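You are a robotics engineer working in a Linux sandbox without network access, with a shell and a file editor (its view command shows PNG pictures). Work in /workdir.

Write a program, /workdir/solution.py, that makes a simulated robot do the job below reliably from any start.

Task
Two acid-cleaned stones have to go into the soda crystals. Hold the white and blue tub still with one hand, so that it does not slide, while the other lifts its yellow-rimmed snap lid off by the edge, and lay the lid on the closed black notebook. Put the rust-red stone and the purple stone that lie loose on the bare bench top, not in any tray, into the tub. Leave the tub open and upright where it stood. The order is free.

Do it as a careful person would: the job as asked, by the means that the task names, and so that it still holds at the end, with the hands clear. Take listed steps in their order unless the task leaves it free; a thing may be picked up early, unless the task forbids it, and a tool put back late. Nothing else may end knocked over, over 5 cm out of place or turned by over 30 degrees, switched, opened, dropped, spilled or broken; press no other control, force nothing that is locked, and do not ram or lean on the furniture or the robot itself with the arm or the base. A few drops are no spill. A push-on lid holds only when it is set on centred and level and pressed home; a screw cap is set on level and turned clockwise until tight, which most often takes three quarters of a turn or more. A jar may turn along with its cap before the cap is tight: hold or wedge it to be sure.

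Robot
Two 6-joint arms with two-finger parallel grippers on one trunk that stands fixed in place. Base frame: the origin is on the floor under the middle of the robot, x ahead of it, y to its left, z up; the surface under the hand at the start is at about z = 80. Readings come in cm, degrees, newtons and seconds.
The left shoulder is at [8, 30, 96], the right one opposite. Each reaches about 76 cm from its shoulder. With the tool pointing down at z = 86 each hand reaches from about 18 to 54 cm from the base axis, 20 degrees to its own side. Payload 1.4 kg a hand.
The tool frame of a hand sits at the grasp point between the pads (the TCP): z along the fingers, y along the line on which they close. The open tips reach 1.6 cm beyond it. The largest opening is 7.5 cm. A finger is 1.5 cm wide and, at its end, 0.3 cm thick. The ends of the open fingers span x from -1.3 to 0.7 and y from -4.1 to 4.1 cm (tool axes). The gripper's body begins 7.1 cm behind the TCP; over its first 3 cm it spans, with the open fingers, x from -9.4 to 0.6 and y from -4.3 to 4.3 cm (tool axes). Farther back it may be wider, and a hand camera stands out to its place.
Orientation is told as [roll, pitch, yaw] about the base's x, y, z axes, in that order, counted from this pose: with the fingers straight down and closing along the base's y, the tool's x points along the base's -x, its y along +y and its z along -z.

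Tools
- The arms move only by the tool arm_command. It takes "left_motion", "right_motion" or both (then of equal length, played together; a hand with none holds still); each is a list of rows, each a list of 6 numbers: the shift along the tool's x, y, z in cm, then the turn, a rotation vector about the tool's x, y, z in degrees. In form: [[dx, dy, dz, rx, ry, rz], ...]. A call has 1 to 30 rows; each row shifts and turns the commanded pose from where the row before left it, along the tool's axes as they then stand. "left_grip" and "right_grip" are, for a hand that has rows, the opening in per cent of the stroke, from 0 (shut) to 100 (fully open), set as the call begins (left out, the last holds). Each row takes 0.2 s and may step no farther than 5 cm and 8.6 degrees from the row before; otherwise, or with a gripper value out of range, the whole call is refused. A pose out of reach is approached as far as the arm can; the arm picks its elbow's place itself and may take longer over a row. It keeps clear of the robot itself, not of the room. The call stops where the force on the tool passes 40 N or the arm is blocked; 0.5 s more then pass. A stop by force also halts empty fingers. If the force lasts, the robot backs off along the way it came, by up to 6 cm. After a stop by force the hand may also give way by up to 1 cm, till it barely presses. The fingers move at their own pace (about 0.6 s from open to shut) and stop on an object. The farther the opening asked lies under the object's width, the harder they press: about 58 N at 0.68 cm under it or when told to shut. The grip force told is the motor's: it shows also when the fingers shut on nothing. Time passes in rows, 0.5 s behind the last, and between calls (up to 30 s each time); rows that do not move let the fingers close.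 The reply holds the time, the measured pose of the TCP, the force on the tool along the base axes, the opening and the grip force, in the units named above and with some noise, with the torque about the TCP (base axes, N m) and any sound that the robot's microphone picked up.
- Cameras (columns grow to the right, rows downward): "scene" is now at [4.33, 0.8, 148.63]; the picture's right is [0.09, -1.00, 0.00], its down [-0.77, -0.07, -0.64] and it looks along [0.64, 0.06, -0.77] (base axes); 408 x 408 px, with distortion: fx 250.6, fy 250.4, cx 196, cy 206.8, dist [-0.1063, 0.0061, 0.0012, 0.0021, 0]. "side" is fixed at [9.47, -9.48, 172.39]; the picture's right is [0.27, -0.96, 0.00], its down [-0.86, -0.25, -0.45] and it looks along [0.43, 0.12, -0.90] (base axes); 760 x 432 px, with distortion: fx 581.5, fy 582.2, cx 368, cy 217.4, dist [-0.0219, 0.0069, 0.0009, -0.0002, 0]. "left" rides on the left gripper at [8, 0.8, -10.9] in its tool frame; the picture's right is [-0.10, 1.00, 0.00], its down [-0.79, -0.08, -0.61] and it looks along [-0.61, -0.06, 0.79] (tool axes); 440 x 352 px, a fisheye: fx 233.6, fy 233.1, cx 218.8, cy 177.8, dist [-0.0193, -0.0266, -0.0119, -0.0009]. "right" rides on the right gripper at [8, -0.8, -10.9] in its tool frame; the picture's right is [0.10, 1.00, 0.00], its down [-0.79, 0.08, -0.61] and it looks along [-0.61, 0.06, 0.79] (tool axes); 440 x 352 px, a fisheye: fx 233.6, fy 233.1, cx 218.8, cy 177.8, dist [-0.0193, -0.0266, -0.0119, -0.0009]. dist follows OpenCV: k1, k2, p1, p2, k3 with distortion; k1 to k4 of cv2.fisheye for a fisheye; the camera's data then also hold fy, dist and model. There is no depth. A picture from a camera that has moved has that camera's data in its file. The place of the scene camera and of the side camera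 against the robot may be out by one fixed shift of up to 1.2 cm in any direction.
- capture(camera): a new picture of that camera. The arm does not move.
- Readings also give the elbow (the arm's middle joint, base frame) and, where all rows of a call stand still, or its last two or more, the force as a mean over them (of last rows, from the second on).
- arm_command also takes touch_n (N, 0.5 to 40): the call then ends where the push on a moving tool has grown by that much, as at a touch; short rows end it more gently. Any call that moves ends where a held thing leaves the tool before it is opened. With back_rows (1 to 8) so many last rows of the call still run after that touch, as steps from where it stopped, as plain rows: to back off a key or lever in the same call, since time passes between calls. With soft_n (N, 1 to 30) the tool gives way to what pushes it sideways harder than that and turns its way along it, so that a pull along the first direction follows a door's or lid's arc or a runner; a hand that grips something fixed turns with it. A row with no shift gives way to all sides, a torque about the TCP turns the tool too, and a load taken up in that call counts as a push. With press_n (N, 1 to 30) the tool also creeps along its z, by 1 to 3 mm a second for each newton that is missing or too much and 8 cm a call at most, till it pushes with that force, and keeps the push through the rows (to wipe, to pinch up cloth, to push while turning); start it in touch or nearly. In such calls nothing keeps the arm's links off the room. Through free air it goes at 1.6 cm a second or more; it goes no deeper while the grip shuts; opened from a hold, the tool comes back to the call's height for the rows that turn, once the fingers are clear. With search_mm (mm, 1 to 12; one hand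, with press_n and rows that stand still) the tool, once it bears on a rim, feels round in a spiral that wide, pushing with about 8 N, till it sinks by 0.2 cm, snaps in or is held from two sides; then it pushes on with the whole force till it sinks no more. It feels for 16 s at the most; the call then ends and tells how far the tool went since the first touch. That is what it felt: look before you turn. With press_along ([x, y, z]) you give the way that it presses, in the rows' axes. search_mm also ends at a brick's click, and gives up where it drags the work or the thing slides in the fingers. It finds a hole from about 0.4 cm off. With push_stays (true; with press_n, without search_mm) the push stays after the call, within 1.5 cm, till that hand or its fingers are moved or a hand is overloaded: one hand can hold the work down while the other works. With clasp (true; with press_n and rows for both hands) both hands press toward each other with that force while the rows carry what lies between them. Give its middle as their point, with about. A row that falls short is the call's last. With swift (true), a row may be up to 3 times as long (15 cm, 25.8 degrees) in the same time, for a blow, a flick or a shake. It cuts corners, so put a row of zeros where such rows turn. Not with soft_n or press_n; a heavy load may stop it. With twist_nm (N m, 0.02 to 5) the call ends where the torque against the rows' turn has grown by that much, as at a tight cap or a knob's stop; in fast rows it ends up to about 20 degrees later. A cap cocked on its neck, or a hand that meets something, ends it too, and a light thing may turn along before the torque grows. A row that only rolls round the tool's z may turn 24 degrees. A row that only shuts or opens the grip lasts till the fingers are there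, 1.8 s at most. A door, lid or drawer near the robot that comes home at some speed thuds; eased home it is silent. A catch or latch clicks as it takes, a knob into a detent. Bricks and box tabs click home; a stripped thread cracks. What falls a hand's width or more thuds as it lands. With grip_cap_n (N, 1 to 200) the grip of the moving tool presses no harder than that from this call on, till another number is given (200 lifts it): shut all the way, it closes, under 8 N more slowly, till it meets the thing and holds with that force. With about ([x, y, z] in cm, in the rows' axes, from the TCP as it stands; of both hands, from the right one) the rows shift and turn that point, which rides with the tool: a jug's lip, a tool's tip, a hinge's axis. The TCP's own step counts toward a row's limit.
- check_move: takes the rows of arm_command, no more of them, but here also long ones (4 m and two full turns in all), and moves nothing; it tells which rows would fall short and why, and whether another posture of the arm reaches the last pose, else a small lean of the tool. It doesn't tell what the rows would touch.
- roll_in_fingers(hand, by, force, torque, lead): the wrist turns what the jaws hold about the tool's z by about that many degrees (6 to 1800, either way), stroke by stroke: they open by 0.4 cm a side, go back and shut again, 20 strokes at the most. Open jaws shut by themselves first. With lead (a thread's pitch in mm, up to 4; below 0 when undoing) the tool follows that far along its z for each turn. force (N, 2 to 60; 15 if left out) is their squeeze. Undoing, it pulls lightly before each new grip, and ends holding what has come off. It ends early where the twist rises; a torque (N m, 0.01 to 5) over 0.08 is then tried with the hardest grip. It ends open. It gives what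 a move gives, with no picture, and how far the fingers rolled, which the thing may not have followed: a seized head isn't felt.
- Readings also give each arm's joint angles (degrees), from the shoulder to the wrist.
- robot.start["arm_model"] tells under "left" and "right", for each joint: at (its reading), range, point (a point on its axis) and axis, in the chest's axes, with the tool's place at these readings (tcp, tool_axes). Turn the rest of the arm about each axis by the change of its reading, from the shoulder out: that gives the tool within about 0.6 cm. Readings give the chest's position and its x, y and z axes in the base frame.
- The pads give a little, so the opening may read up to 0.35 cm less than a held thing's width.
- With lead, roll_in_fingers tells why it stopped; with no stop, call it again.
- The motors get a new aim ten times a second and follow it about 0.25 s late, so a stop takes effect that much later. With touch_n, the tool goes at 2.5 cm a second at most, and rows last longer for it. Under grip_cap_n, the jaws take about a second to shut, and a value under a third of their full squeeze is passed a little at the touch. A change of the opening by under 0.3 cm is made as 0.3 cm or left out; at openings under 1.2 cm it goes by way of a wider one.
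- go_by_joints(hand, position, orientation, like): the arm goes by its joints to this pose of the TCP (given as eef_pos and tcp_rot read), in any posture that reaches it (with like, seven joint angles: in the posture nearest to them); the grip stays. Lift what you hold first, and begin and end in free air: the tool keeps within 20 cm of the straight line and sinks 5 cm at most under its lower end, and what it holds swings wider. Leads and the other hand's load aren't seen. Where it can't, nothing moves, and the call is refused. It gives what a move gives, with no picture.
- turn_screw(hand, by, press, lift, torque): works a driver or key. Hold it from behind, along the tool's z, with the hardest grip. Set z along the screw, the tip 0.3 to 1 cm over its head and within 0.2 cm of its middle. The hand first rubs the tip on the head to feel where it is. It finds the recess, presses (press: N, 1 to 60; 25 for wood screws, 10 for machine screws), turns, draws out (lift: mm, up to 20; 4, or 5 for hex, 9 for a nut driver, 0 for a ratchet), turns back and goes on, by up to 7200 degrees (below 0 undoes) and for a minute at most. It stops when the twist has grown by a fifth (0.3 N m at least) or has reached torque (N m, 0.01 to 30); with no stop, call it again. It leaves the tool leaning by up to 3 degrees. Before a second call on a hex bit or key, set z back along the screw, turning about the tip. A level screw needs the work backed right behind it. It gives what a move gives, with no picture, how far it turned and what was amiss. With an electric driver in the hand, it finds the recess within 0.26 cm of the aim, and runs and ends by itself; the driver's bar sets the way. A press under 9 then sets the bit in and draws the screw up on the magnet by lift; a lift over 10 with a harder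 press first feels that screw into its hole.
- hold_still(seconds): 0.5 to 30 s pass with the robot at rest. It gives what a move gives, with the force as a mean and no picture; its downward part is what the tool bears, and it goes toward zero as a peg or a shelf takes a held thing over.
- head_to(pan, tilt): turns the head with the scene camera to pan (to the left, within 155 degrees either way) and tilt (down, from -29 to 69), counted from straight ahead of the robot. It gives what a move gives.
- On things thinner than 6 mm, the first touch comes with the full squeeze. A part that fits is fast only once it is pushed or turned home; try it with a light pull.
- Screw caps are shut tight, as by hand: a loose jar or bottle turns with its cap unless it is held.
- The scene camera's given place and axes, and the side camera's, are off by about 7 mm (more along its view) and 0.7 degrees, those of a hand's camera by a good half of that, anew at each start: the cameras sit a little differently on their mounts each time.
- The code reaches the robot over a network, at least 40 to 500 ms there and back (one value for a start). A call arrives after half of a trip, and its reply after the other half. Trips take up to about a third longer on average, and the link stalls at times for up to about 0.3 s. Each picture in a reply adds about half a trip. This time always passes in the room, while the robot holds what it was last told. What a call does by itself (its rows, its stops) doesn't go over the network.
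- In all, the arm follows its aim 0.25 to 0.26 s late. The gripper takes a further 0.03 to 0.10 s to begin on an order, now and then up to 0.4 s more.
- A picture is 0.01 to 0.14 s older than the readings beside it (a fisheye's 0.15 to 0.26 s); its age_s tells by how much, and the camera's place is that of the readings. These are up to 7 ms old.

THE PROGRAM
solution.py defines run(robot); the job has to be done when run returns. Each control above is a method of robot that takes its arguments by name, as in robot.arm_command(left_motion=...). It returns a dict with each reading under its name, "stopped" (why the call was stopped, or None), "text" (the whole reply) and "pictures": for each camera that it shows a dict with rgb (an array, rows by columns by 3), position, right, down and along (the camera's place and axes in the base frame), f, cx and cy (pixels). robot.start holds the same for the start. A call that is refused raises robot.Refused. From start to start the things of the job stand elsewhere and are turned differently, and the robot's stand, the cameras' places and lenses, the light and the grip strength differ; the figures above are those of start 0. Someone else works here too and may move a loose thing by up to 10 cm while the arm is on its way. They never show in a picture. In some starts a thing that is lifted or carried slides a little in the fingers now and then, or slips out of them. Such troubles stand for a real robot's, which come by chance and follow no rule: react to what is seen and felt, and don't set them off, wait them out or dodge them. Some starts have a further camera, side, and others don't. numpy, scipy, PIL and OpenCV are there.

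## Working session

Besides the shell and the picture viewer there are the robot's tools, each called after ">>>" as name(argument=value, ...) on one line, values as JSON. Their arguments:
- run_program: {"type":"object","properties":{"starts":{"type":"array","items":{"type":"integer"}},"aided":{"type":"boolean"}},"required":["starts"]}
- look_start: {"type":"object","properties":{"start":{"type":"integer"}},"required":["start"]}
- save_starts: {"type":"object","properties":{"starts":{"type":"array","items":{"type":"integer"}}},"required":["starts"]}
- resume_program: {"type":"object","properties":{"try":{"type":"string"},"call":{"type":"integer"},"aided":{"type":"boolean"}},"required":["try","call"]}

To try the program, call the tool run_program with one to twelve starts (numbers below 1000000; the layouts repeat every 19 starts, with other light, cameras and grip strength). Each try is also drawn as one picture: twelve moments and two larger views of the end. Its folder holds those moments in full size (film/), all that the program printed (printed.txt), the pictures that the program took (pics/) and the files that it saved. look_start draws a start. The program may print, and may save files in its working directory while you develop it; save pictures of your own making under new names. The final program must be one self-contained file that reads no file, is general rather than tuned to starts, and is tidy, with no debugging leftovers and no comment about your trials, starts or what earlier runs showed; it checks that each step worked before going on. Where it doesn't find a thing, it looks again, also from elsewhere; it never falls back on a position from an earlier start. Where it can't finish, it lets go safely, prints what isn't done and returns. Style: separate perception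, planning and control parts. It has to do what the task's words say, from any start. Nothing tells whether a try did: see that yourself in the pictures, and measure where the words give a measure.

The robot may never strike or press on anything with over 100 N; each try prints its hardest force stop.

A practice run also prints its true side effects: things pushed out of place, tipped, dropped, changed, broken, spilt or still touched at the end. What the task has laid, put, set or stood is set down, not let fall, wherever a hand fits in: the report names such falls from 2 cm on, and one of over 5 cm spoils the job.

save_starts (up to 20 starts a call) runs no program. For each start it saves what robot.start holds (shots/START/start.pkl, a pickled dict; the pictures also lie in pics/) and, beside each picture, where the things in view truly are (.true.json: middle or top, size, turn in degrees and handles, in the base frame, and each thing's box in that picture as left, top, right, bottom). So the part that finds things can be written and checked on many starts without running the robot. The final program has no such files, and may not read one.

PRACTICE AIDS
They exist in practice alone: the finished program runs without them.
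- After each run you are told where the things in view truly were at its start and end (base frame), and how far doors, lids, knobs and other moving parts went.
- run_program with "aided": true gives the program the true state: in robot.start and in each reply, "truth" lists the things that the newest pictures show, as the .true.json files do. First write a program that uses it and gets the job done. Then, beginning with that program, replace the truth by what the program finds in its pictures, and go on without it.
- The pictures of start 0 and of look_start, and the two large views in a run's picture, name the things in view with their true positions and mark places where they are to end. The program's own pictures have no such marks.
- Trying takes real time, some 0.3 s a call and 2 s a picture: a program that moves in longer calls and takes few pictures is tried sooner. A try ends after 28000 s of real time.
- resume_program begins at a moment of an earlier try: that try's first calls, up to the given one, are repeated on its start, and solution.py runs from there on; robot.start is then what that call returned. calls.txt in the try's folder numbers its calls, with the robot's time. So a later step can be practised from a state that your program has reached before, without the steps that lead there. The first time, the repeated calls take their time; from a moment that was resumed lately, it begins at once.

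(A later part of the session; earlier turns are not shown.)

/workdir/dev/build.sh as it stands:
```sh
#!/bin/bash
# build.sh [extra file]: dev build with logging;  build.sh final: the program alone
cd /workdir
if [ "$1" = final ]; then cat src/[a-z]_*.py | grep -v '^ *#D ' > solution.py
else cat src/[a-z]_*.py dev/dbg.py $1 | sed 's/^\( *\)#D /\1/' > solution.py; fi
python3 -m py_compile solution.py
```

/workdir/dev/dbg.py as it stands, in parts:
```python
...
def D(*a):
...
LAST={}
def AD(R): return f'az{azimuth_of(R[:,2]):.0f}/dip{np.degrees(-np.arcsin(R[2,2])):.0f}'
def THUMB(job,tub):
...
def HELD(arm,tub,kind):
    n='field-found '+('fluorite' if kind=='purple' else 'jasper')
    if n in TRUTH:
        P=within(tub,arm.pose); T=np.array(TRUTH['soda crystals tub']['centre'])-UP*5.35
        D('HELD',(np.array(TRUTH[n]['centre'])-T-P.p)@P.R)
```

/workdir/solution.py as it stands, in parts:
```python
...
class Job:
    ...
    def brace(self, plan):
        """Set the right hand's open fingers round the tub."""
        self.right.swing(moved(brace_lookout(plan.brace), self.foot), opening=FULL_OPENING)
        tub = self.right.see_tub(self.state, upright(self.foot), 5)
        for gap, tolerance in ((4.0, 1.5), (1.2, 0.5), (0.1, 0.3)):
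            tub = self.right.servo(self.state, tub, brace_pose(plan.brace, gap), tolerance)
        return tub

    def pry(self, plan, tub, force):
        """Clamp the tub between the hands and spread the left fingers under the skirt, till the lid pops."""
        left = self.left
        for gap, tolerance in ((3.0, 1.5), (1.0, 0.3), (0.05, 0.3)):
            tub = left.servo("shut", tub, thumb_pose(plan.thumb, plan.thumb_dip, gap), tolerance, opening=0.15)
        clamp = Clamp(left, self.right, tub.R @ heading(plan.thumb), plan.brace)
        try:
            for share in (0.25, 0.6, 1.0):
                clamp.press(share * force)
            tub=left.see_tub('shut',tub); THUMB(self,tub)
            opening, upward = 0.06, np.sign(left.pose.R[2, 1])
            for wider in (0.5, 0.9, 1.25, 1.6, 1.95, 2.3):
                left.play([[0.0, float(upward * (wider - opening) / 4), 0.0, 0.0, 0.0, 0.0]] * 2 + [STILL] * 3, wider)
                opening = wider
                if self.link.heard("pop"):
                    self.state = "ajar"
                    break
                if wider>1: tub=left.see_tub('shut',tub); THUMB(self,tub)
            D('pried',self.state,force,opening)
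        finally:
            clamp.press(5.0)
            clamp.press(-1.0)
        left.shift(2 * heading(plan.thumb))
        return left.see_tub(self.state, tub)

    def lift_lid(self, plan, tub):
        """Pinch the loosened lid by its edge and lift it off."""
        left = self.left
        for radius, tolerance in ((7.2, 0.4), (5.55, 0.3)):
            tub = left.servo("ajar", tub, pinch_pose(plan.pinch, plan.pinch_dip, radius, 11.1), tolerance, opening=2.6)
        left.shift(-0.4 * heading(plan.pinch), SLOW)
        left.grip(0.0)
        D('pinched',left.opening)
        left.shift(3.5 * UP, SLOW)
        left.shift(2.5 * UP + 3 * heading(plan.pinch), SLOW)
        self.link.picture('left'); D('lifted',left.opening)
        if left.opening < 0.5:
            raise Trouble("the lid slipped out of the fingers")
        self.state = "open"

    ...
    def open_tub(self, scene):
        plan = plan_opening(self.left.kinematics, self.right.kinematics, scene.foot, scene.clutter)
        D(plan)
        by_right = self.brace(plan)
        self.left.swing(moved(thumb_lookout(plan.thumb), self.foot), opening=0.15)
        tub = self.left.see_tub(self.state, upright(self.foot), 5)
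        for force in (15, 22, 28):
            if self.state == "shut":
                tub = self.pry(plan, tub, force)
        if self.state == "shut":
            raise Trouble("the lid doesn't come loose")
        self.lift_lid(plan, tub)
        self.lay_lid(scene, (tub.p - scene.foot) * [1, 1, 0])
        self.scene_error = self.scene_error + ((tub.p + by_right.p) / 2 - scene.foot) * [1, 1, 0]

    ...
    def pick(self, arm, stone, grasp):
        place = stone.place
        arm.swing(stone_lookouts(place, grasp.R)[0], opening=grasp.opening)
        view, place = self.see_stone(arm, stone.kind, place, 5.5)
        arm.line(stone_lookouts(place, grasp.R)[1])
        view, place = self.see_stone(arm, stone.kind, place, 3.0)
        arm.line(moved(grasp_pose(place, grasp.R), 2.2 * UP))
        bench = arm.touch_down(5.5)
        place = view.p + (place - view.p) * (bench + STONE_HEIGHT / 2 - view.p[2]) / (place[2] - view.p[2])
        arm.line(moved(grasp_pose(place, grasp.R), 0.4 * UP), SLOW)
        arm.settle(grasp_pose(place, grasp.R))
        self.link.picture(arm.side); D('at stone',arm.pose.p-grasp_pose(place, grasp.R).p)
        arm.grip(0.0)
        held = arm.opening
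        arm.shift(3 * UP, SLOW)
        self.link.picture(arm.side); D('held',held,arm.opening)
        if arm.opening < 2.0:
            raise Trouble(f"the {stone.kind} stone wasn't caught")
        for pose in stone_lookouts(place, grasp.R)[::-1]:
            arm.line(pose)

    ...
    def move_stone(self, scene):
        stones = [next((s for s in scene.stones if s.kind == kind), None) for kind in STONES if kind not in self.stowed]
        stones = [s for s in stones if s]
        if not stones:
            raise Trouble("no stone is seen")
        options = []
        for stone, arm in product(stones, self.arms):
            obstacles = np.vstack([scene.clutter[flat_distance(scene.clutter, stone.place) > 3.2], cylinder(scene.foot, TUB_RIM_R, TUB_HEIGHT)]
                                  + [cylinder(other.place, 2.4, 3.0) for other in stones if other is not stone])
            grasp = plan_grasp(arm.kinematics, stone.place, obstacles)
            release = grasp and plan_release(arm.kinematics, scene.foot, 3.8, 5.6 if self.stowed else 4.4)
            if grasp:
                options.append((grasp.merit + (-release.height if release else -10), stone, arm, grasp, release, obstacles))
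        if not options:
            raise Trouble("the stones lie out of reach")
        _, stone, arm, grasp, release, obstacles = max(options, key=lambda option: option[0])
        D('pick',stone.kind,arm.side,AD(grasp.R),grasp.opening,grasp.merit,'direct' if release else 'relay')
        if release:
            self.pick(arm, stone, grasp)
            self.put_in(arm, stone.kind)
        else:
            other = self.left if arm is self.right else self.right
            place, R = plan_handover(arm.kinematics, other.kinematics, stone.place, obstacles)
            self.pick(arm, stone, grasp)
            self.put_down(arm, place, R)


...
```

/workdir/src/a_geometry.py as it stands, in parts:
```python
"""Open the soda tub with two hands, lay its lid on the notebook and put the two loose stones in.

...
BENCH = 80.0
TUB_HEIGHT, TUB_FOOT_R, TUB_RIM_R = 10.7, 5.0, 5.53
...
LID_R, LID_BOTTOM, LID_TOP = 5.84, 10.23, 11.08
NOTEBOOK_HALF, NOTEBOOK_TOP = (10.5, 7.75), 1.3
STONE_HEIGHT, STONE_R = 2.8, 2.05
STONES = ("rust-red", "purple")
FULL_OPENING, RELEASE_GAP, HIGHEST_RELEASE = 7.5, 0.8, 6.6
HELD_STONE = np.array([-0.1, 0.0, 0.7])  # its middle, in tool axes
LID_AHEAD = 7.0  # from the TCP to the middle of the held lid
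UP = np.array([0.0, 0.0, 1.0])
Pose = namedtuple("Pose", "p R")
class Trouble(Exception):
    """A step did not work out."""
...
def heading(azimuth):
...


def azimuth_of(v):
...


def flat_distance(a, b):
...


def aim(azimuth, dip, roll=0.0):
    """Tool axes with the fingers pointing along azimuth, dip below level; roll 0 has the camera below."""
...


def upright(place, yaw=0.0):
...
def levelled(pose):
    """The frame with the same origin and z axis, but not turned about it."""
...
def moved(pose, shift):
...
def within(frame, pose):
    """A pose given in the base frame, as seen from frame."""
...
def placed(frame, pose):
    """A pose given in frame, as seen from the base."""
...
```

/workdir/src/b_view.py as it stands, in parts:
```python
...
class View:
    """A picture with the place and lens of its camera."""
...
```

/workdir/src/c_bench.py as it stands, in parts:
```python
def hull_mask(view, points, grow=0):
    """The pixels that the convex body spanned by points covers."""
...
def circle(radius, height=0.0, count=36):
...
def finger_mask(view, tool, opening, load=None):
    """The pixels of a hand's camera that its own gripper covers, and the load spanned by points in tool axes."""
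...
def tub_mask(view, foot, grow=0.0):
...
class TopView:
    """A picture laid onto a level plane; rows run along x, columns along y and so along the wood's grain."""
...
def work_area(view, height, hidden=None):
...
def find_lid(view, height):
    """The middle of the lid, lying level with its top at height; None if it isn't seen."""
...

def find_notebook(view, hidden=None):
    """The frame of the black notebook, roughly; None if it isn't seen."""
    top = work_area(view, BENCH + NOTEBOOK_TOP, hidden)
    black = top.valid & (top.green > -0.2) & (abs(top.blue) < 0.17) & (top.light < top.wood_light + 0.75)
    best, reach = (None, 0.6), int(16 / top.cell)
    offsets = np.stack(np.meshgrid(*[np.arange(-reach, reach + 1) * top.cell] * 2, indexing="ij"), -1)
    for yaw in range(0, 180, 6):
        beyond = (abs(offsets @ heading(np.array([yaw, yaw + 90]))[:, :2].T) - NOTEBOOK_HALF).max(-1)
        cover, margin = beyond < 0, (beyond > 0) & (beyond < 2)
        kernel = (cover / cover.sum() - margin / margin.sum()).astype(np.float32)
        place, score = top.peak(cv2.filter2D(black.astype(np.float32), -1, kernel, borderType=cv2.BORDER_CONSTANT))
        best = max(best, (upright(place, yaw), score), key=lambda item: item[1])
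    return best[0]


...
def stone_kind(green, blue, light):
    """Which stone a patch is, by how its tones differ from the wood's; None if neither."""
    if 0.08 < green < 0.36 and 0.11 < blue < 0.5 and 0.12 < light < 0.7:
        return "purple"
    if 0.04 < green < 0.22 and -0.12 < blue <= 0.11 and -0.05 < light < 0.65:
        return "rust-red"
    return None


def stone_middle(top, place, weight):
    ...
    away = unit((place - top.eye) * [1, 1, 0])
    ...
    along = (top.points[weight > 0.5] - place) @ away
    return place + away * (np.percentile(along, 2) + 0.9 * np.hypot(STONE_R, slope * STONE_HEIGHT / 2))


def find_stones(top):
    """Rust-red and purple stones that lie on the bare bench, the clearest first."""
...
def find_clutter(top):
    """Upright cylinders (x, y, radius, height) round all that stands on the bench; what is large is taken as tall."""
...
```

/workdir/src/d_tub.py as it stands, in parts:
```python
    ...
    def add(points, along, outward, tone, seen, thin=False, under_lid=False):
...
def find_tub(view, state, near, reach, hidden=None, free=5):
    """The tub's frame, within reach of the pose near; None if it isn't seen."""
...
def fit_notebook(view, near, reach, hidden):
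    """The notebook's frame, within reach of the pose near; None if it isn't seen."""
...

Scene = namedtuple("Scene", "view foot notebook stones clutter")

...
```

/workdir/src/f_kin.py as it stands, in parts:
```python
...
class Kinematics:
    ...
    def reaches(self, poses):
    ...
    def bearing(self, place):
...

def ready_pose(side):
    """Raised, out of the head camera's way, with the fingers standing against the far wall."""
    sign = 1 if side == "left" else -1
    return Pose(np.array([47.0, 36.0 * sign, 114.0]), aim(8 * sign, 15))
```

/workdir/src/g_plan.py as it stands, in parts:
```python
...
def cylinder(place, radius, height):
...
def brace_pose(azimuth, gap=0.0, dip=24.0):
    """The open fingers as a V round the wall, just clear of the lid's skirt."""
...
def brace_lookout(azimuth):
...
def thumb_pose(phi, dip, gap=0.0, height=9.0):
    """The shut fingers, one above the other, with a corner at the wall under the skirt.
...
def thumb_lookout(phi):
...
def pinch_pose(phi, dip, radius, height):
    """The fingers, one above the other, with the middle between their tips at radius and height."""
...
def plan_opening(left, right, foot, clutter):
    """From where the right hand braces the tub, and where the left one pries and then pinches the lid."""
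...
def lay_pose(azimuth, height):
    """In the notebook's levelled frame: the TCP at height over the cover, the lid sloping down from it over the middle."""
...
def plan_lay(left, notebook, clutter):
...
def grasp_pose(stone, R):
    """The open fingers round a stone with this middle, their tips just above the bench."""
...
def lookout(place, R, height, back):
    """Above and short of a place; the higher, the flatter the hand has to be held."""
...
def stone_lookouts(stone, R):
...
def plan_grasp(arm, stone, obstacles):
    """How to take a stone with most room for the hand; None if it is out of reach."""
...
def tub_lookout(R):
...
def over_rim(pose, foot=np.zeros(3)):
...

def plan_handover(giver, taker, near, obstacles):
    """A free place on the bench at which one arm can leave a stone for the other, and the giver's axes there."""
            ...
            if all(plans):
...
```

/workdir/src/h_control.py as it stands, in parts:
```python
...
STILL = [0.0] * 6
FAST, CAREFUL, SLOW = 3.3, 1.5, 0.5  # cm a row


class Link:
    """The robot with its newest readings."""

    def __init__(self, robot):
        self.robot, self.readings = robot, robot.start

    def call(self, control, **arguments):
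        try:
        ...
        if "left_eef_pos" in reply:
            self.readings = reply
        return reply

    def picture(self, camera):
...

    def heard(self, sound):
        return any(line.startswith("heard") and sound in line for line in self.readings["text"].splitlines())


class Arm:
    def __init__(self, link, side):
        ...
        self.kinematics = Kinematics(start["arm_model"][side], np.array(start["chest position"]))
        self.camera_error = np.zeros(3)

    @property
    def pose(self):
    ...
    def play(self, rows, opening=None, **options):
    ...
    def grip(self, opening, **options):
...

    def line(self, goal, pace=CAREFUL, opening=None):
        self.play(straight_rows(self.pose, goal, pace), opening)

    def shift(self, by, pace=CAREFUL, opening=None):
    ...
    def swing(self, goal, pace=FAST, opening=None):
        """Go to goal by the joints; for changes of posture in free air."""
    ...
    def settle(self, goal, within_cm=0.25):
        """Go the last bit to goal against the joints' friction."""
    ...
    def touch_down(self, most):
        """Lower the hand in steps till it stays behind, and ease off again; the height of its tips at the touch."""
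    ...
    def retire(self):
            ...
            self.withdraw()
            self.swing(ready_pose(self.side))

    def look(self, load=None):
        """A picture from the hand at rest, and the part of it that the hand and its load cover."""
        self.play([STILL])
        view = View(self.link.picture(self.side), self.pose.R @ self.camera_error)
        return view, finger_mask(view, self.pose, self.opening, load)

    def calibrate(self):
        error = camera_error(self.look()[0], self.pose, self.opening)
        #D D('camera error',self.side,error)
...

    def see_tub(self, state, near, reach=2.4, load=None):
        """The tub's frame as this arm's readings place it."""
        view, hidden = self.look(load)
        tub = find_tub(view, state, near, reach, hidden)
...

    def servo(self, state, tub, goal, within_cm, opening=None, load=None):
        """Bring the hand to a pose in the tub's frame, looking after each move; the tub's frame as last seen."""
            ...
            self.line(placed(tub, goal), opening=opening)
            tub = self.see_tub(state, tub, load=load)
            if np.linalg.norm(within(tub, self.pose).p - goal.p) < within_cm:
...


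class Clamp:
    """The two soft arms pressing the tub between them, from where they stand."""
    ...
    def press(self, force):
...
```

View /workdir/start0/pics/000_scene.png

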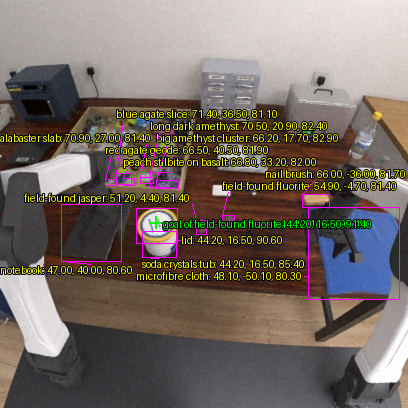

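```bash
cd /workdir && cp -r src src_ctx4 && python3 - <<'E'
import re
def sub(f,a,b):
    s=open(f).read(); assert s.count(a)==1,(f,a,s.count(a)); open(f,'w').write(s.replace(a,b))
sub('src/a_geometry.py','7.5, 0.8, 6.6','7.5, 0.8, 7.3')
sub('src/c_bench.py','np.percentile(along, 2) + 0.9 *','np.percentile(along, 2) + 1.15 *')
sub('src/c_bench.py','''def find_notebook(view, hidden=None):
    """The frame of the black notebook, roughly; None if it isn't seen."""
    top = work_area(view, BENCH + NOTEBOOK_TOP, hidden)
    black = top.valid & (top.green > -0.2) & (abs(top.blue) < 0.17) & (top.light < top.wood_light + 0.75)
''','''def find_notebook(view, hidden, lid):
    """The frame of the black notebook, roughly, which the loose lid may partly cover; None if it isn't seen."""
    top = work_area(view, BENCH + NOTEBOOK_TOP, hidden)
    black = top.valid & (top.green > -0.2) & (abs(top.blue) < 0.17) & (top.light < top.wood_light + 0.75)
    if lid is not None:
        black = np.where(flat_distance(top.points, lid) < LID_R + 0.8, 0.8, black)
''')
s=open('src/d_tub.py').read()
s=s[:s.index('Scene = namedtuple')]+'''Scene = namedtuple("Scene", "foot covered lid notebook stones clutter")


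def find_standing_tub(view, last_foot):
    """The tub's foot, and whether the lid lies on it."""
    lid = find_lid(view, BENCH + LID_TOP)
    tub = None if lid is None else find_tub(view, "shut", upright(lid), 1.2, free=2)
    if tub is not None:
        return tub.p, True
    tub = None if last_foot is None else find_tub(view, "open", upright(last_foot), 12, free=2)
    if tub is None:
        raise Trouble("the tub isn't seen")
    return tub.p, False


def read_scene(view, last_foot):
    """All that the head camera tells about the bench; lid is the loose lid's middle, or None."""
    foot, covered = find_standing_tub(view, last_foot)
    hidden = tub_mask(view, foot, 0.2)
    lid = None if covered else find_lid(view, BENCH + NOTEBOOK_TOP + LID_TOP - LID_BOTTOM)
    notebook = find_notebook(view, hidden, lid)
    if notebook is None:
        raise Trouble("the notebook isn't seen")
    corners = np.array(list(product((-1, 1), (-1, 1), (0, 1)))) * np.r_[np.add(NOTEBOOK_HALF, 1), 2.5]
    hidden = hidden | hull_mask(view, notebook.p + corners @ notebook.R.T)
    top = work_area(view, BENCH + STONE_HEIGHT / 2, hidden)
    return Scene(foot, covered, lid, notebook, find_stones(top), find_clutter(top))


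def lid_on_notebook(scene):
    return scene.lid is not None and (abs((scene.lid - scene.notebook.p) @ scene.notebook.R)[:2] < np.subtract(NOTEBOOK_HALF, 4)).all()
'''
open('src/d_tub.py','w').write(s)
sub('src/f_kin.py','''def ready_pose(side):
    """Raised, out of the head camera's way, with the fingers standing against the far wall."""
    sign = 1 if side == "left" else -1
    return Pose(np.array([47.0, 36.0 * sign, 114.0]), aim(8 * sign, 15))''','''def ready_pose(side, roll=0.0):
    """Raised, out of the head camera's way, with the fingers standing against the far wall."""
    sign = 1 if side == "left" else -1
    return Pose(np.array([47.0, 36.0 * sign, 114.0]), aim(8 * sign, 15, roll))''')
sub('src/h_control.py','''        self.robot, self.readings = robot, robot.start
''','''        self.robot, self.readings = robot, robot.start
        self.sounds = ""
''')
sub('src/h_control.py','''            self.readings = reply
''','''            self.readings = reply
        self.sounds += " ".join(line for line in reply["text"].splitlines() if line.startswith("heard"))
''')
sub('src/h_control.py','''
    def heard(self, sound):
        return any(line.startswith("heard") and sound in line for line in self.readings["text"].splitlines())
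''','')
sub('src/h_control.py','''        self.camera_error = np.zeros(3)
''','''        self.camera_error = np.zeros(3)
        self.load = None
''')
sub('src/h_control.py','''    def line(self, goal,''','''    def take(self, name):
        self.grip(0.0)
        self.load = name

    def check_load(self):
        if self.load and self.opening < THINNEST[self.load]:
            name, self.load = self.load, None
            raise Trouble(f"the {self.side} hand has lost the {name}")

    def let_go(self, opening):
        self.check_load()
        self.load = None
        self.grip(opening)

    def line(self, goal,''')
sub('src/h_control.py','''            self.swing(ready_pose(self.side))

    def look(self, load=None):
        """A picture from the hand at rest, and the part of it that the hand and its load cover."""
        self.play([STILL])
        view = View(self.link.picture(self.side), self.pose.R @ self.camera_error)
        return view, finger_mask(view, self.pose, self.opening, load)
''','''            self.swing(ready_pose(self.side, -90 if self.load == "lid" else 0), CAREFUL if self.load else FAST)

    def look(self):
        """A picture from the hand at rest, and the part of it that the hand and its load cover."""
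        self.play([STILL])
        self.check_load()
        view = View(self.link.picture(self.side), self.pose.R @ self.camera_error)
        return view, finger_mask(view, self.pose, self.opening, OUTLINES.get(self.load))
''')
sub('src/h_control.py','near, reach=2.4, load=None):','near, reach=2.4):')
sub('src/h_control.py','self.look(load)','self.look()')
sub('src/h_control.py','opening=None, load=None):','opening=None):')
sub('src/h_control.py','tub, load=load)','tub)')
sub('src/h_control.py','''FAST, CAREFUL, SLOW = 3.3, 1.5, 0.5  # cm a row
''','''FAST, CAREFUL, SLOW = 3.3, 1.5, 0.5  # cm a row
THINNEST = {"lid": 0.3, **dict.fromkeys(STONES, 1.8)}
OUTLINES = {"lid": [(x, y, z + LID_AHEAD) for x, z, _ in circle(LID_R + 1, count=12) for y in (-1, 1)],
            **dict.fromkeys(STONES, list(product((-3, 3), (-2.5, 2.5), (-1.5, 3))))}
''')
sub('src/a_geometry.py','STONES = ("rust-red", "purple")','STONES = ("rust-red stone", "purple stone")')
sub('src/c_bench.py','return "purple"','return "purple stone"')
sub('src/c_bench.py','return "rust-red"','return "rust-red stone"')
sub('dev/dbg.py',"kind=='purple'","kind.startswith('purple')")
sub('src/g_plan.py','''def plan_handover(''','''def search_lookouts(arms, foot):
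    """Pairs of an arm and a pose from which its camera sees a part of the bench, first the part behind the tub."""
    for spot in [foot + 13 * heading(azimuth_of(foot))] + [np.array([x, y, BENCH]) for y in (-12, 12, 36, -36) for x in (44, 62)]:
        for arm in sorted(arms, key=lambda arm: flat_distance(spot, arm.kinematics.points[0])):
            pose = lookout(spot, aim(arm.kinematics.bearing(spot), 50), 20, 4)
            if arm.kinematics.reaches([pose]):
                yield arm, spot, pose
                break


def plan_handover(''')
E
cat > src/j_job.py <<'E'


class Job:
    """The steps of the job, and what is known to be done."""

    ROUNDS = 16
    HEAD_POSES = ((5, 52), (20, 46), (-10, 58))

    def __init__(self, robot):
        self.link = Link(robot)
        self.left, self.right = self.arms = Arm(self.link, "left"), Arm(self.link, "right")
        self.scene, self.scene_error = None, np.zeros(3)
        self.lid_loose, self.stowed = False, set()
        self.origin = None

    def undone(self):
        lid = [] if self.scene and lid_on_notebook(self.scene) else ["the lid isn't on the notebook"]
        return lid + [f"the {kind} isn't in the tub" for kind in STONES if kind not in self.stowed]

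    def work(self):
        """Look and take the next step, till nothing is left to do."""
        self.prepare()
        for _ in range(self.ROUNDS):
            try:
                self.survey()
                if not self.undone():
                    return
                self.next_step()
            except Trouble as trouble:
                print(f"Looking again, as {trouble}.")
                #D D('TROUBLE',trouble)

    def next_step(self):
        holder = next((arm for arm in self.arms if arm.load), None)
        if holder and holder.load == "lid":
            self.lay_lid(self.scene.notebook)
        elif holder:
            self.put_in(holder)
        elif self.scene.covered:
            self.open_tub()
        elif len(self.stowed) < len(STONES):
            self.move_stone()
        else:
            raise Trouble("the lid lies off the notebook")

    def prepare(self):
        for arm in self.arms:
            arm.shift(9 * UP)
            arm.swing(ready_pose(arm.side), opening=FULL_OPENING)
            arm.calibrate()

    def survey(self):
        """Read the bench from the head camera, with the hands out of its way."""
        for arm in self.arms:
            arm.retire()
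            arm.check_load()
        for pan, tilt in self.HEAD_POSES:
            self.link.call("head_to", pan=pan, tilt=tilt)
            try:
                self.scene = read_scene(View(self.link.picture("scene"), self.scene_error), self.scene and self.scene.foot)
            except Trouble as trouble:
                missed = trouble
                #D D('missed',trouble)
            else:
                #D scene=self.scene; D('scene',LAST['share'],'foot',scene.foot[:2],'nb',scene.notebook.p[:2],'lid',scene.lid,*[f'{s.kind[:4]} {s.place[:2]} {s.score:.2f}' for s in scene.stones])
                return
        raise missed

    # ---- the lid

    @property
    def lid_state(self):
        return "ajar" if self.lid_loose else "shut"

    def brace(self, plan):
        """Set the right hand's open fingers round the tub."""
        self.right.swing(moved(brace_lookout(plan.brace), self.scene.foot), opening=FULL_OPENING)
        tub = self.right.see_tub(self.lid_state, upright(self.scene.foot), 5)
        for gap, tolerance in ((4.0, 1.5), (1.2, 0.5), (0.1, 0.3)):
            tub = self.right.servo(self.lid_state, tub, brace_pose(plan.brace, gap), tolerance)
        return tub

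    def check_brace(self, braced):
        tub = self.right.see_tub("ajar", braced)
        if np.linalg.norm(tub.p - braced.p) > 1.0:
            raise Trouble("the tub has left the right hand")

    def pry(self, plan, tub, force):
        """Clamp the tub between the hands and spread the left fingers under the skirt, till the lid pops."""
        left = self.left
        for gap, tolerance in ((3.0, 1.5), (1.0, 0.3), (0.05, 0.3)):
            tub = left.servo("shut", tub, thumb_pose(plan.thumb, plan.thumb_dip, gap), tolerance, opening=0.15)
        clamp = Clamp(left, self.right, tub.R @ heading(plan.thumb), plan.brace)
        self.link.sounds = ""
        try:
            for share in (0.25, 0.6, 1.0):
                clamp.press(share * force)
            #D tub=left.see_tub('shut',tub); THUMB(self,tub)
            opening, upward = 0.06, np.sign(left.pose.R[2, 1])
            for wider in (0.5, 0.9, 1.25, 1.6, 1.95, 2.3):
                left.play([[0.0, float(upward * (wider - opening) / 4), 0.0, 0.0, 0.0, 0.0]] * 2 + [STILL] * 3, wider)
                opening = wider
                if "pop" in self.link.sounds:
                    break
            #D D('pried',self.link.sounds,force,opening)
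        finally:
            clamp.press(5.0)
            clamp.press(-1.0)
            self.lid_loose = "pop" in self.link.sounds
        left.shift(2 * heading(plan.thumb))
        return left.see_tub(self.lid_state, tub)

    def lift_lid(self, plan, tub, braced):
        """Pinch the loosened lid by its edge and lift it off."""
        left = self.left
        for radius, tolerance in ((7.2, 0.4), (5.55, 0.3)):
            tub = left.servo("ajar", tub, pinch_pose(plan.pinch, plan.pinch_dip, radius, 11.1), tolerance, opening=2.6)
        left.shift(-0.4 * heading(plan.pinch), SLOW)
        left.take("lid")
        #D D('pinched',left.opening)
        left.shift(3.5 * UP, SLOW)
        #D self.right.see_tub('ajar',braced)
        left.shift(2.5 * UP + 3 * heading(plan.pinch), SLOW)
        #D self.link.picture('left'); D('lifted',left.opening)
        left.check_load()

    def lay_lid(self, notebook):
        left = self.left
        azimuth = plan_lay(left.kinematics, notebook, self.scene.clutter)
        left.swing(moved(lay_pose(azimuth, 18), notebook.p), CAREFUL)
        for height in (13, 9):
            left.line(placed(levelled(notebook), lay_pose(azimuth, height)))
            view, hidden = left.look()
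            seen = fit_notebook(view, notebook, 4, hidden)
            #D D('notebook',LAST['share'],*([] if seen is None else [seen.p,np.degrees(seen.R[:2,2])]),left.opening)
            if seen is None and height == 13:
                raise Trouble("the notebook isn't where it was seen")
            notebook = seen or notebook
        left.line(placed(levelled(notebook), lay_pose(azimuth, 5.8)), SLOW)
        left.let_go(2.2)
        left.line(placed(levelled(notebook), lay_pose(azimuth, 2.3)), SLOW)
        #D self.link.picture('left'); D('low')
        left.shift(-3.5 * heading(azimuth), SLOW)

    def open_tub(self):
        scene = self.scene
        plan = plan_opening(self.left.kinematics, self.right.kinematics, scene.foot, scene.clutter)
        #D D(plan)
        braced = self.brace(plan)
        self.left.swing(moved(thumb_lookout(plan.thumb), scene.foot), opening=0.15)
        tub = self.left.see_tub(self.lid_state, upright(scene.foot), 5)
        self.check_brace(braced)
        for force in (15, 22, 28):
            if not self.lid_loose:
                tub = self.pry(plan, tub, force)
        if not self.lid_loose:
            raise Trouble("the lid doesn't come loose")
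        self.lift_lid(plan, tub, braced)
        self.scene_error = self.scene_error + ((tub.p + braced.p) / 2 - scene.foot) * [1, 1, 0]
        self.lay_lid(moved(scene.notebook, (tub.p - scene.foot) * [1, 1, 0]))

    # ---- the stones

    def stones_near(self, arm, place, reach):
        view, hidden = arm.look()
        middle = np.r_[place[:2], BENCH + STONE_HEIGHT / 2]
        stones = find_stones(TopView(view, middle[2], middle, (reach + 7, reach + 10), 0.15, hidden))
        #D D(arm.side,'near',place,*[f'{s.kind[:4]} {s.place[:2]} {s.score:.2f}' for s in stones])
        return view, [stone for stone in stones if flat_distance(stone.place, place) < reach]

    def see_stone(self, arm, kind, near, reach):
        view, stones = self.stones_near(arm, near, reach)
        for stone in stones:
            if stone.kind == kind:
                return view, stone.place
        raise Trouble(f"the {kind} isn't where it was seen")

    def loose_stones(self):
        """The stones still to be moved. What the head camera doesn't show is sought with the hands' cameras."""
        def best(stones):
            return list({stone.kind: stone for stone in stones[::-1] if stone.kind not in self.stowed}.values())

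        if best(self.scene.stones):
            return best(self.scene.stones)
        for arm, spot, pose in search_lookouts(self.arms, self.scene.foot):
            self.other(arm).retire()
            arm.swing(pose, opening=FULL_OPENING)
            stones = best(self.stones_near(arm, spot, 15)[1])
            if stones:
                return stones
        raise Trouble("no stone is seen on the bench")

    def other(self, arm):
        return self.left if arm is self.right else self.right

    def pick(self, arm, stone, grasp):
        place = stone.place
        self.other(arm).retire()
        arm.swing(stone_lookouts(place, grasp.R)[0], opening=grasp.opening)
        view, place = self.see_stone(arm, stone.kind, place, 5.5)
        arm.line(stone_lookouts(place, grasp.R)[1])
        view, place = self.see_stone(arm, stone.kind, place, 3.0)
        arm.line(moved(grasp_pose(place, grasp.R), 2.2 * UP))
        bench = arm.touch_down(5.5)
        place = view.p + (place - view.p) * (bench + STONE_HEIGHT / 2 - view.p[2]) / (place[2] - view.p[2])
        arm.line(moved(grasp_pose(place, grasp.R), 0.4 * UP), SLOW)
        arm.settle(grasp_pose(place, grasp.R))
        #D self.link.picture(arm.side); D('at stone',arm.pose.p-grasp_pose(place, grasp.R).p)
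        arm.take(stone.kind)
        self.origin = Pose(place, grasp.R)
        #D held = arm.opening
        arm.shift(3 * UP, SLOW)
        #D self.link.picture(arm.side); D('held',held,arm.opening)
        arm.check_load()
        for pose in stone_lookouts(place, grasp.R)[::-1]:
            arm.line(pose)

    def plan_release(self, arm, width):
        return plan_release(arm.kinematics, self.scene.foot, width, 5.6 if self.stowed else 4.4)

    def put_in(self, arm):
        kind, release = arm.load, self.plan_release(arm, arm.opening)
        if release is None:
            self.put_down(arm, *self.origin)
            raise Trouble(f"the {arm.side} hand can't get deep enough into the tub")
        #D D('release',release.height,release.pose.p,AD(release.pose.R))
        arm.swing(moved(tub_lookout(release.pose.R), self.scene.foot), 2.2)
        tub = arm.see_tub("open", upright(self.scene.foot), 5)
        above = over_rim(release.pose)
        tub = arm.servo("open", tub, above, 0.4)
        #D HELD(arm,tub,kind)
        arm.line(placed(tub, release.pose), SLOW)
        #D tub=arm.see_tub('open',tub); D('in',within(tub,arm.pose).p-release.pose.p,arm.opening)
        arm.let_go(arm.opening + RELEASE_GAP + 0.2)
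        arm.line(placed(tub, above), SLOW)
        #D self.link.picture(arm.side); D('out')
        self.stowed.add(kind)

    def put_down(self, arm, place, R):
        arm.swing(stone_lookouts(place, R)[0], 2.2)
        arm.line(moved(grasp_pose(place, R), 2.5 * UP))
        arm.touch_down(6.0)
        arm.let_go(FULL_OPENING)

    def move_stone(self):
        scene, stones, options = self.scene, self.loose_stones(), []
        for stone, arm in product(stones, self.arms):
            obstacles = np.vstack([scene.clutter[flat_distance(scene.clutter, stone.place) > 3.2], cylinder(scene.foot, TUB_RIM_R, TUB_HEIGHT)]
                                  + [cylinder(other.place, 2.4, 3.0) for other in stones if other is not stone])
            grasp = plan_grasp(arm.kinematics, stone.place, obstacles)
            if grasp:
                release = self.plan_release(arm, 3.8)
                options.append((grasp.merit + (-release.height if release else -10), stone, arm, grasp, release, obstacles))
        if not options:
            raise Trouble("the stones lie out of reach")
        _, stone, arm, grasp, release, obstacles = max(options, key=lambda option: option[0])
        #D D('pick',stone.kind,arm.side,AD(grasp.R),grasp.opening,grasp.merit,'direct' if release else 'relay')
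        if release:
            self.pick(arm, stone, grasp)
            self.put_in(arm)
        else:
            place, R = plan_handover(arm.kinematics, self.other(arm).kinematics, stone.place, obstacles)
            self.pick(arm, stone, grasp)
            self.put_down(arm, place, R)


def run(robot):
    job = Job(robot)
    #D job.ROUNDS=8
    job.work()
    for arm in job.arms:
        arm.retire()
    print("Not done: " + "; ".join(job.undone()) + "." if job.undone() else "Done.")
E
dev/build.sh && echo ok
```

```text
ok
```

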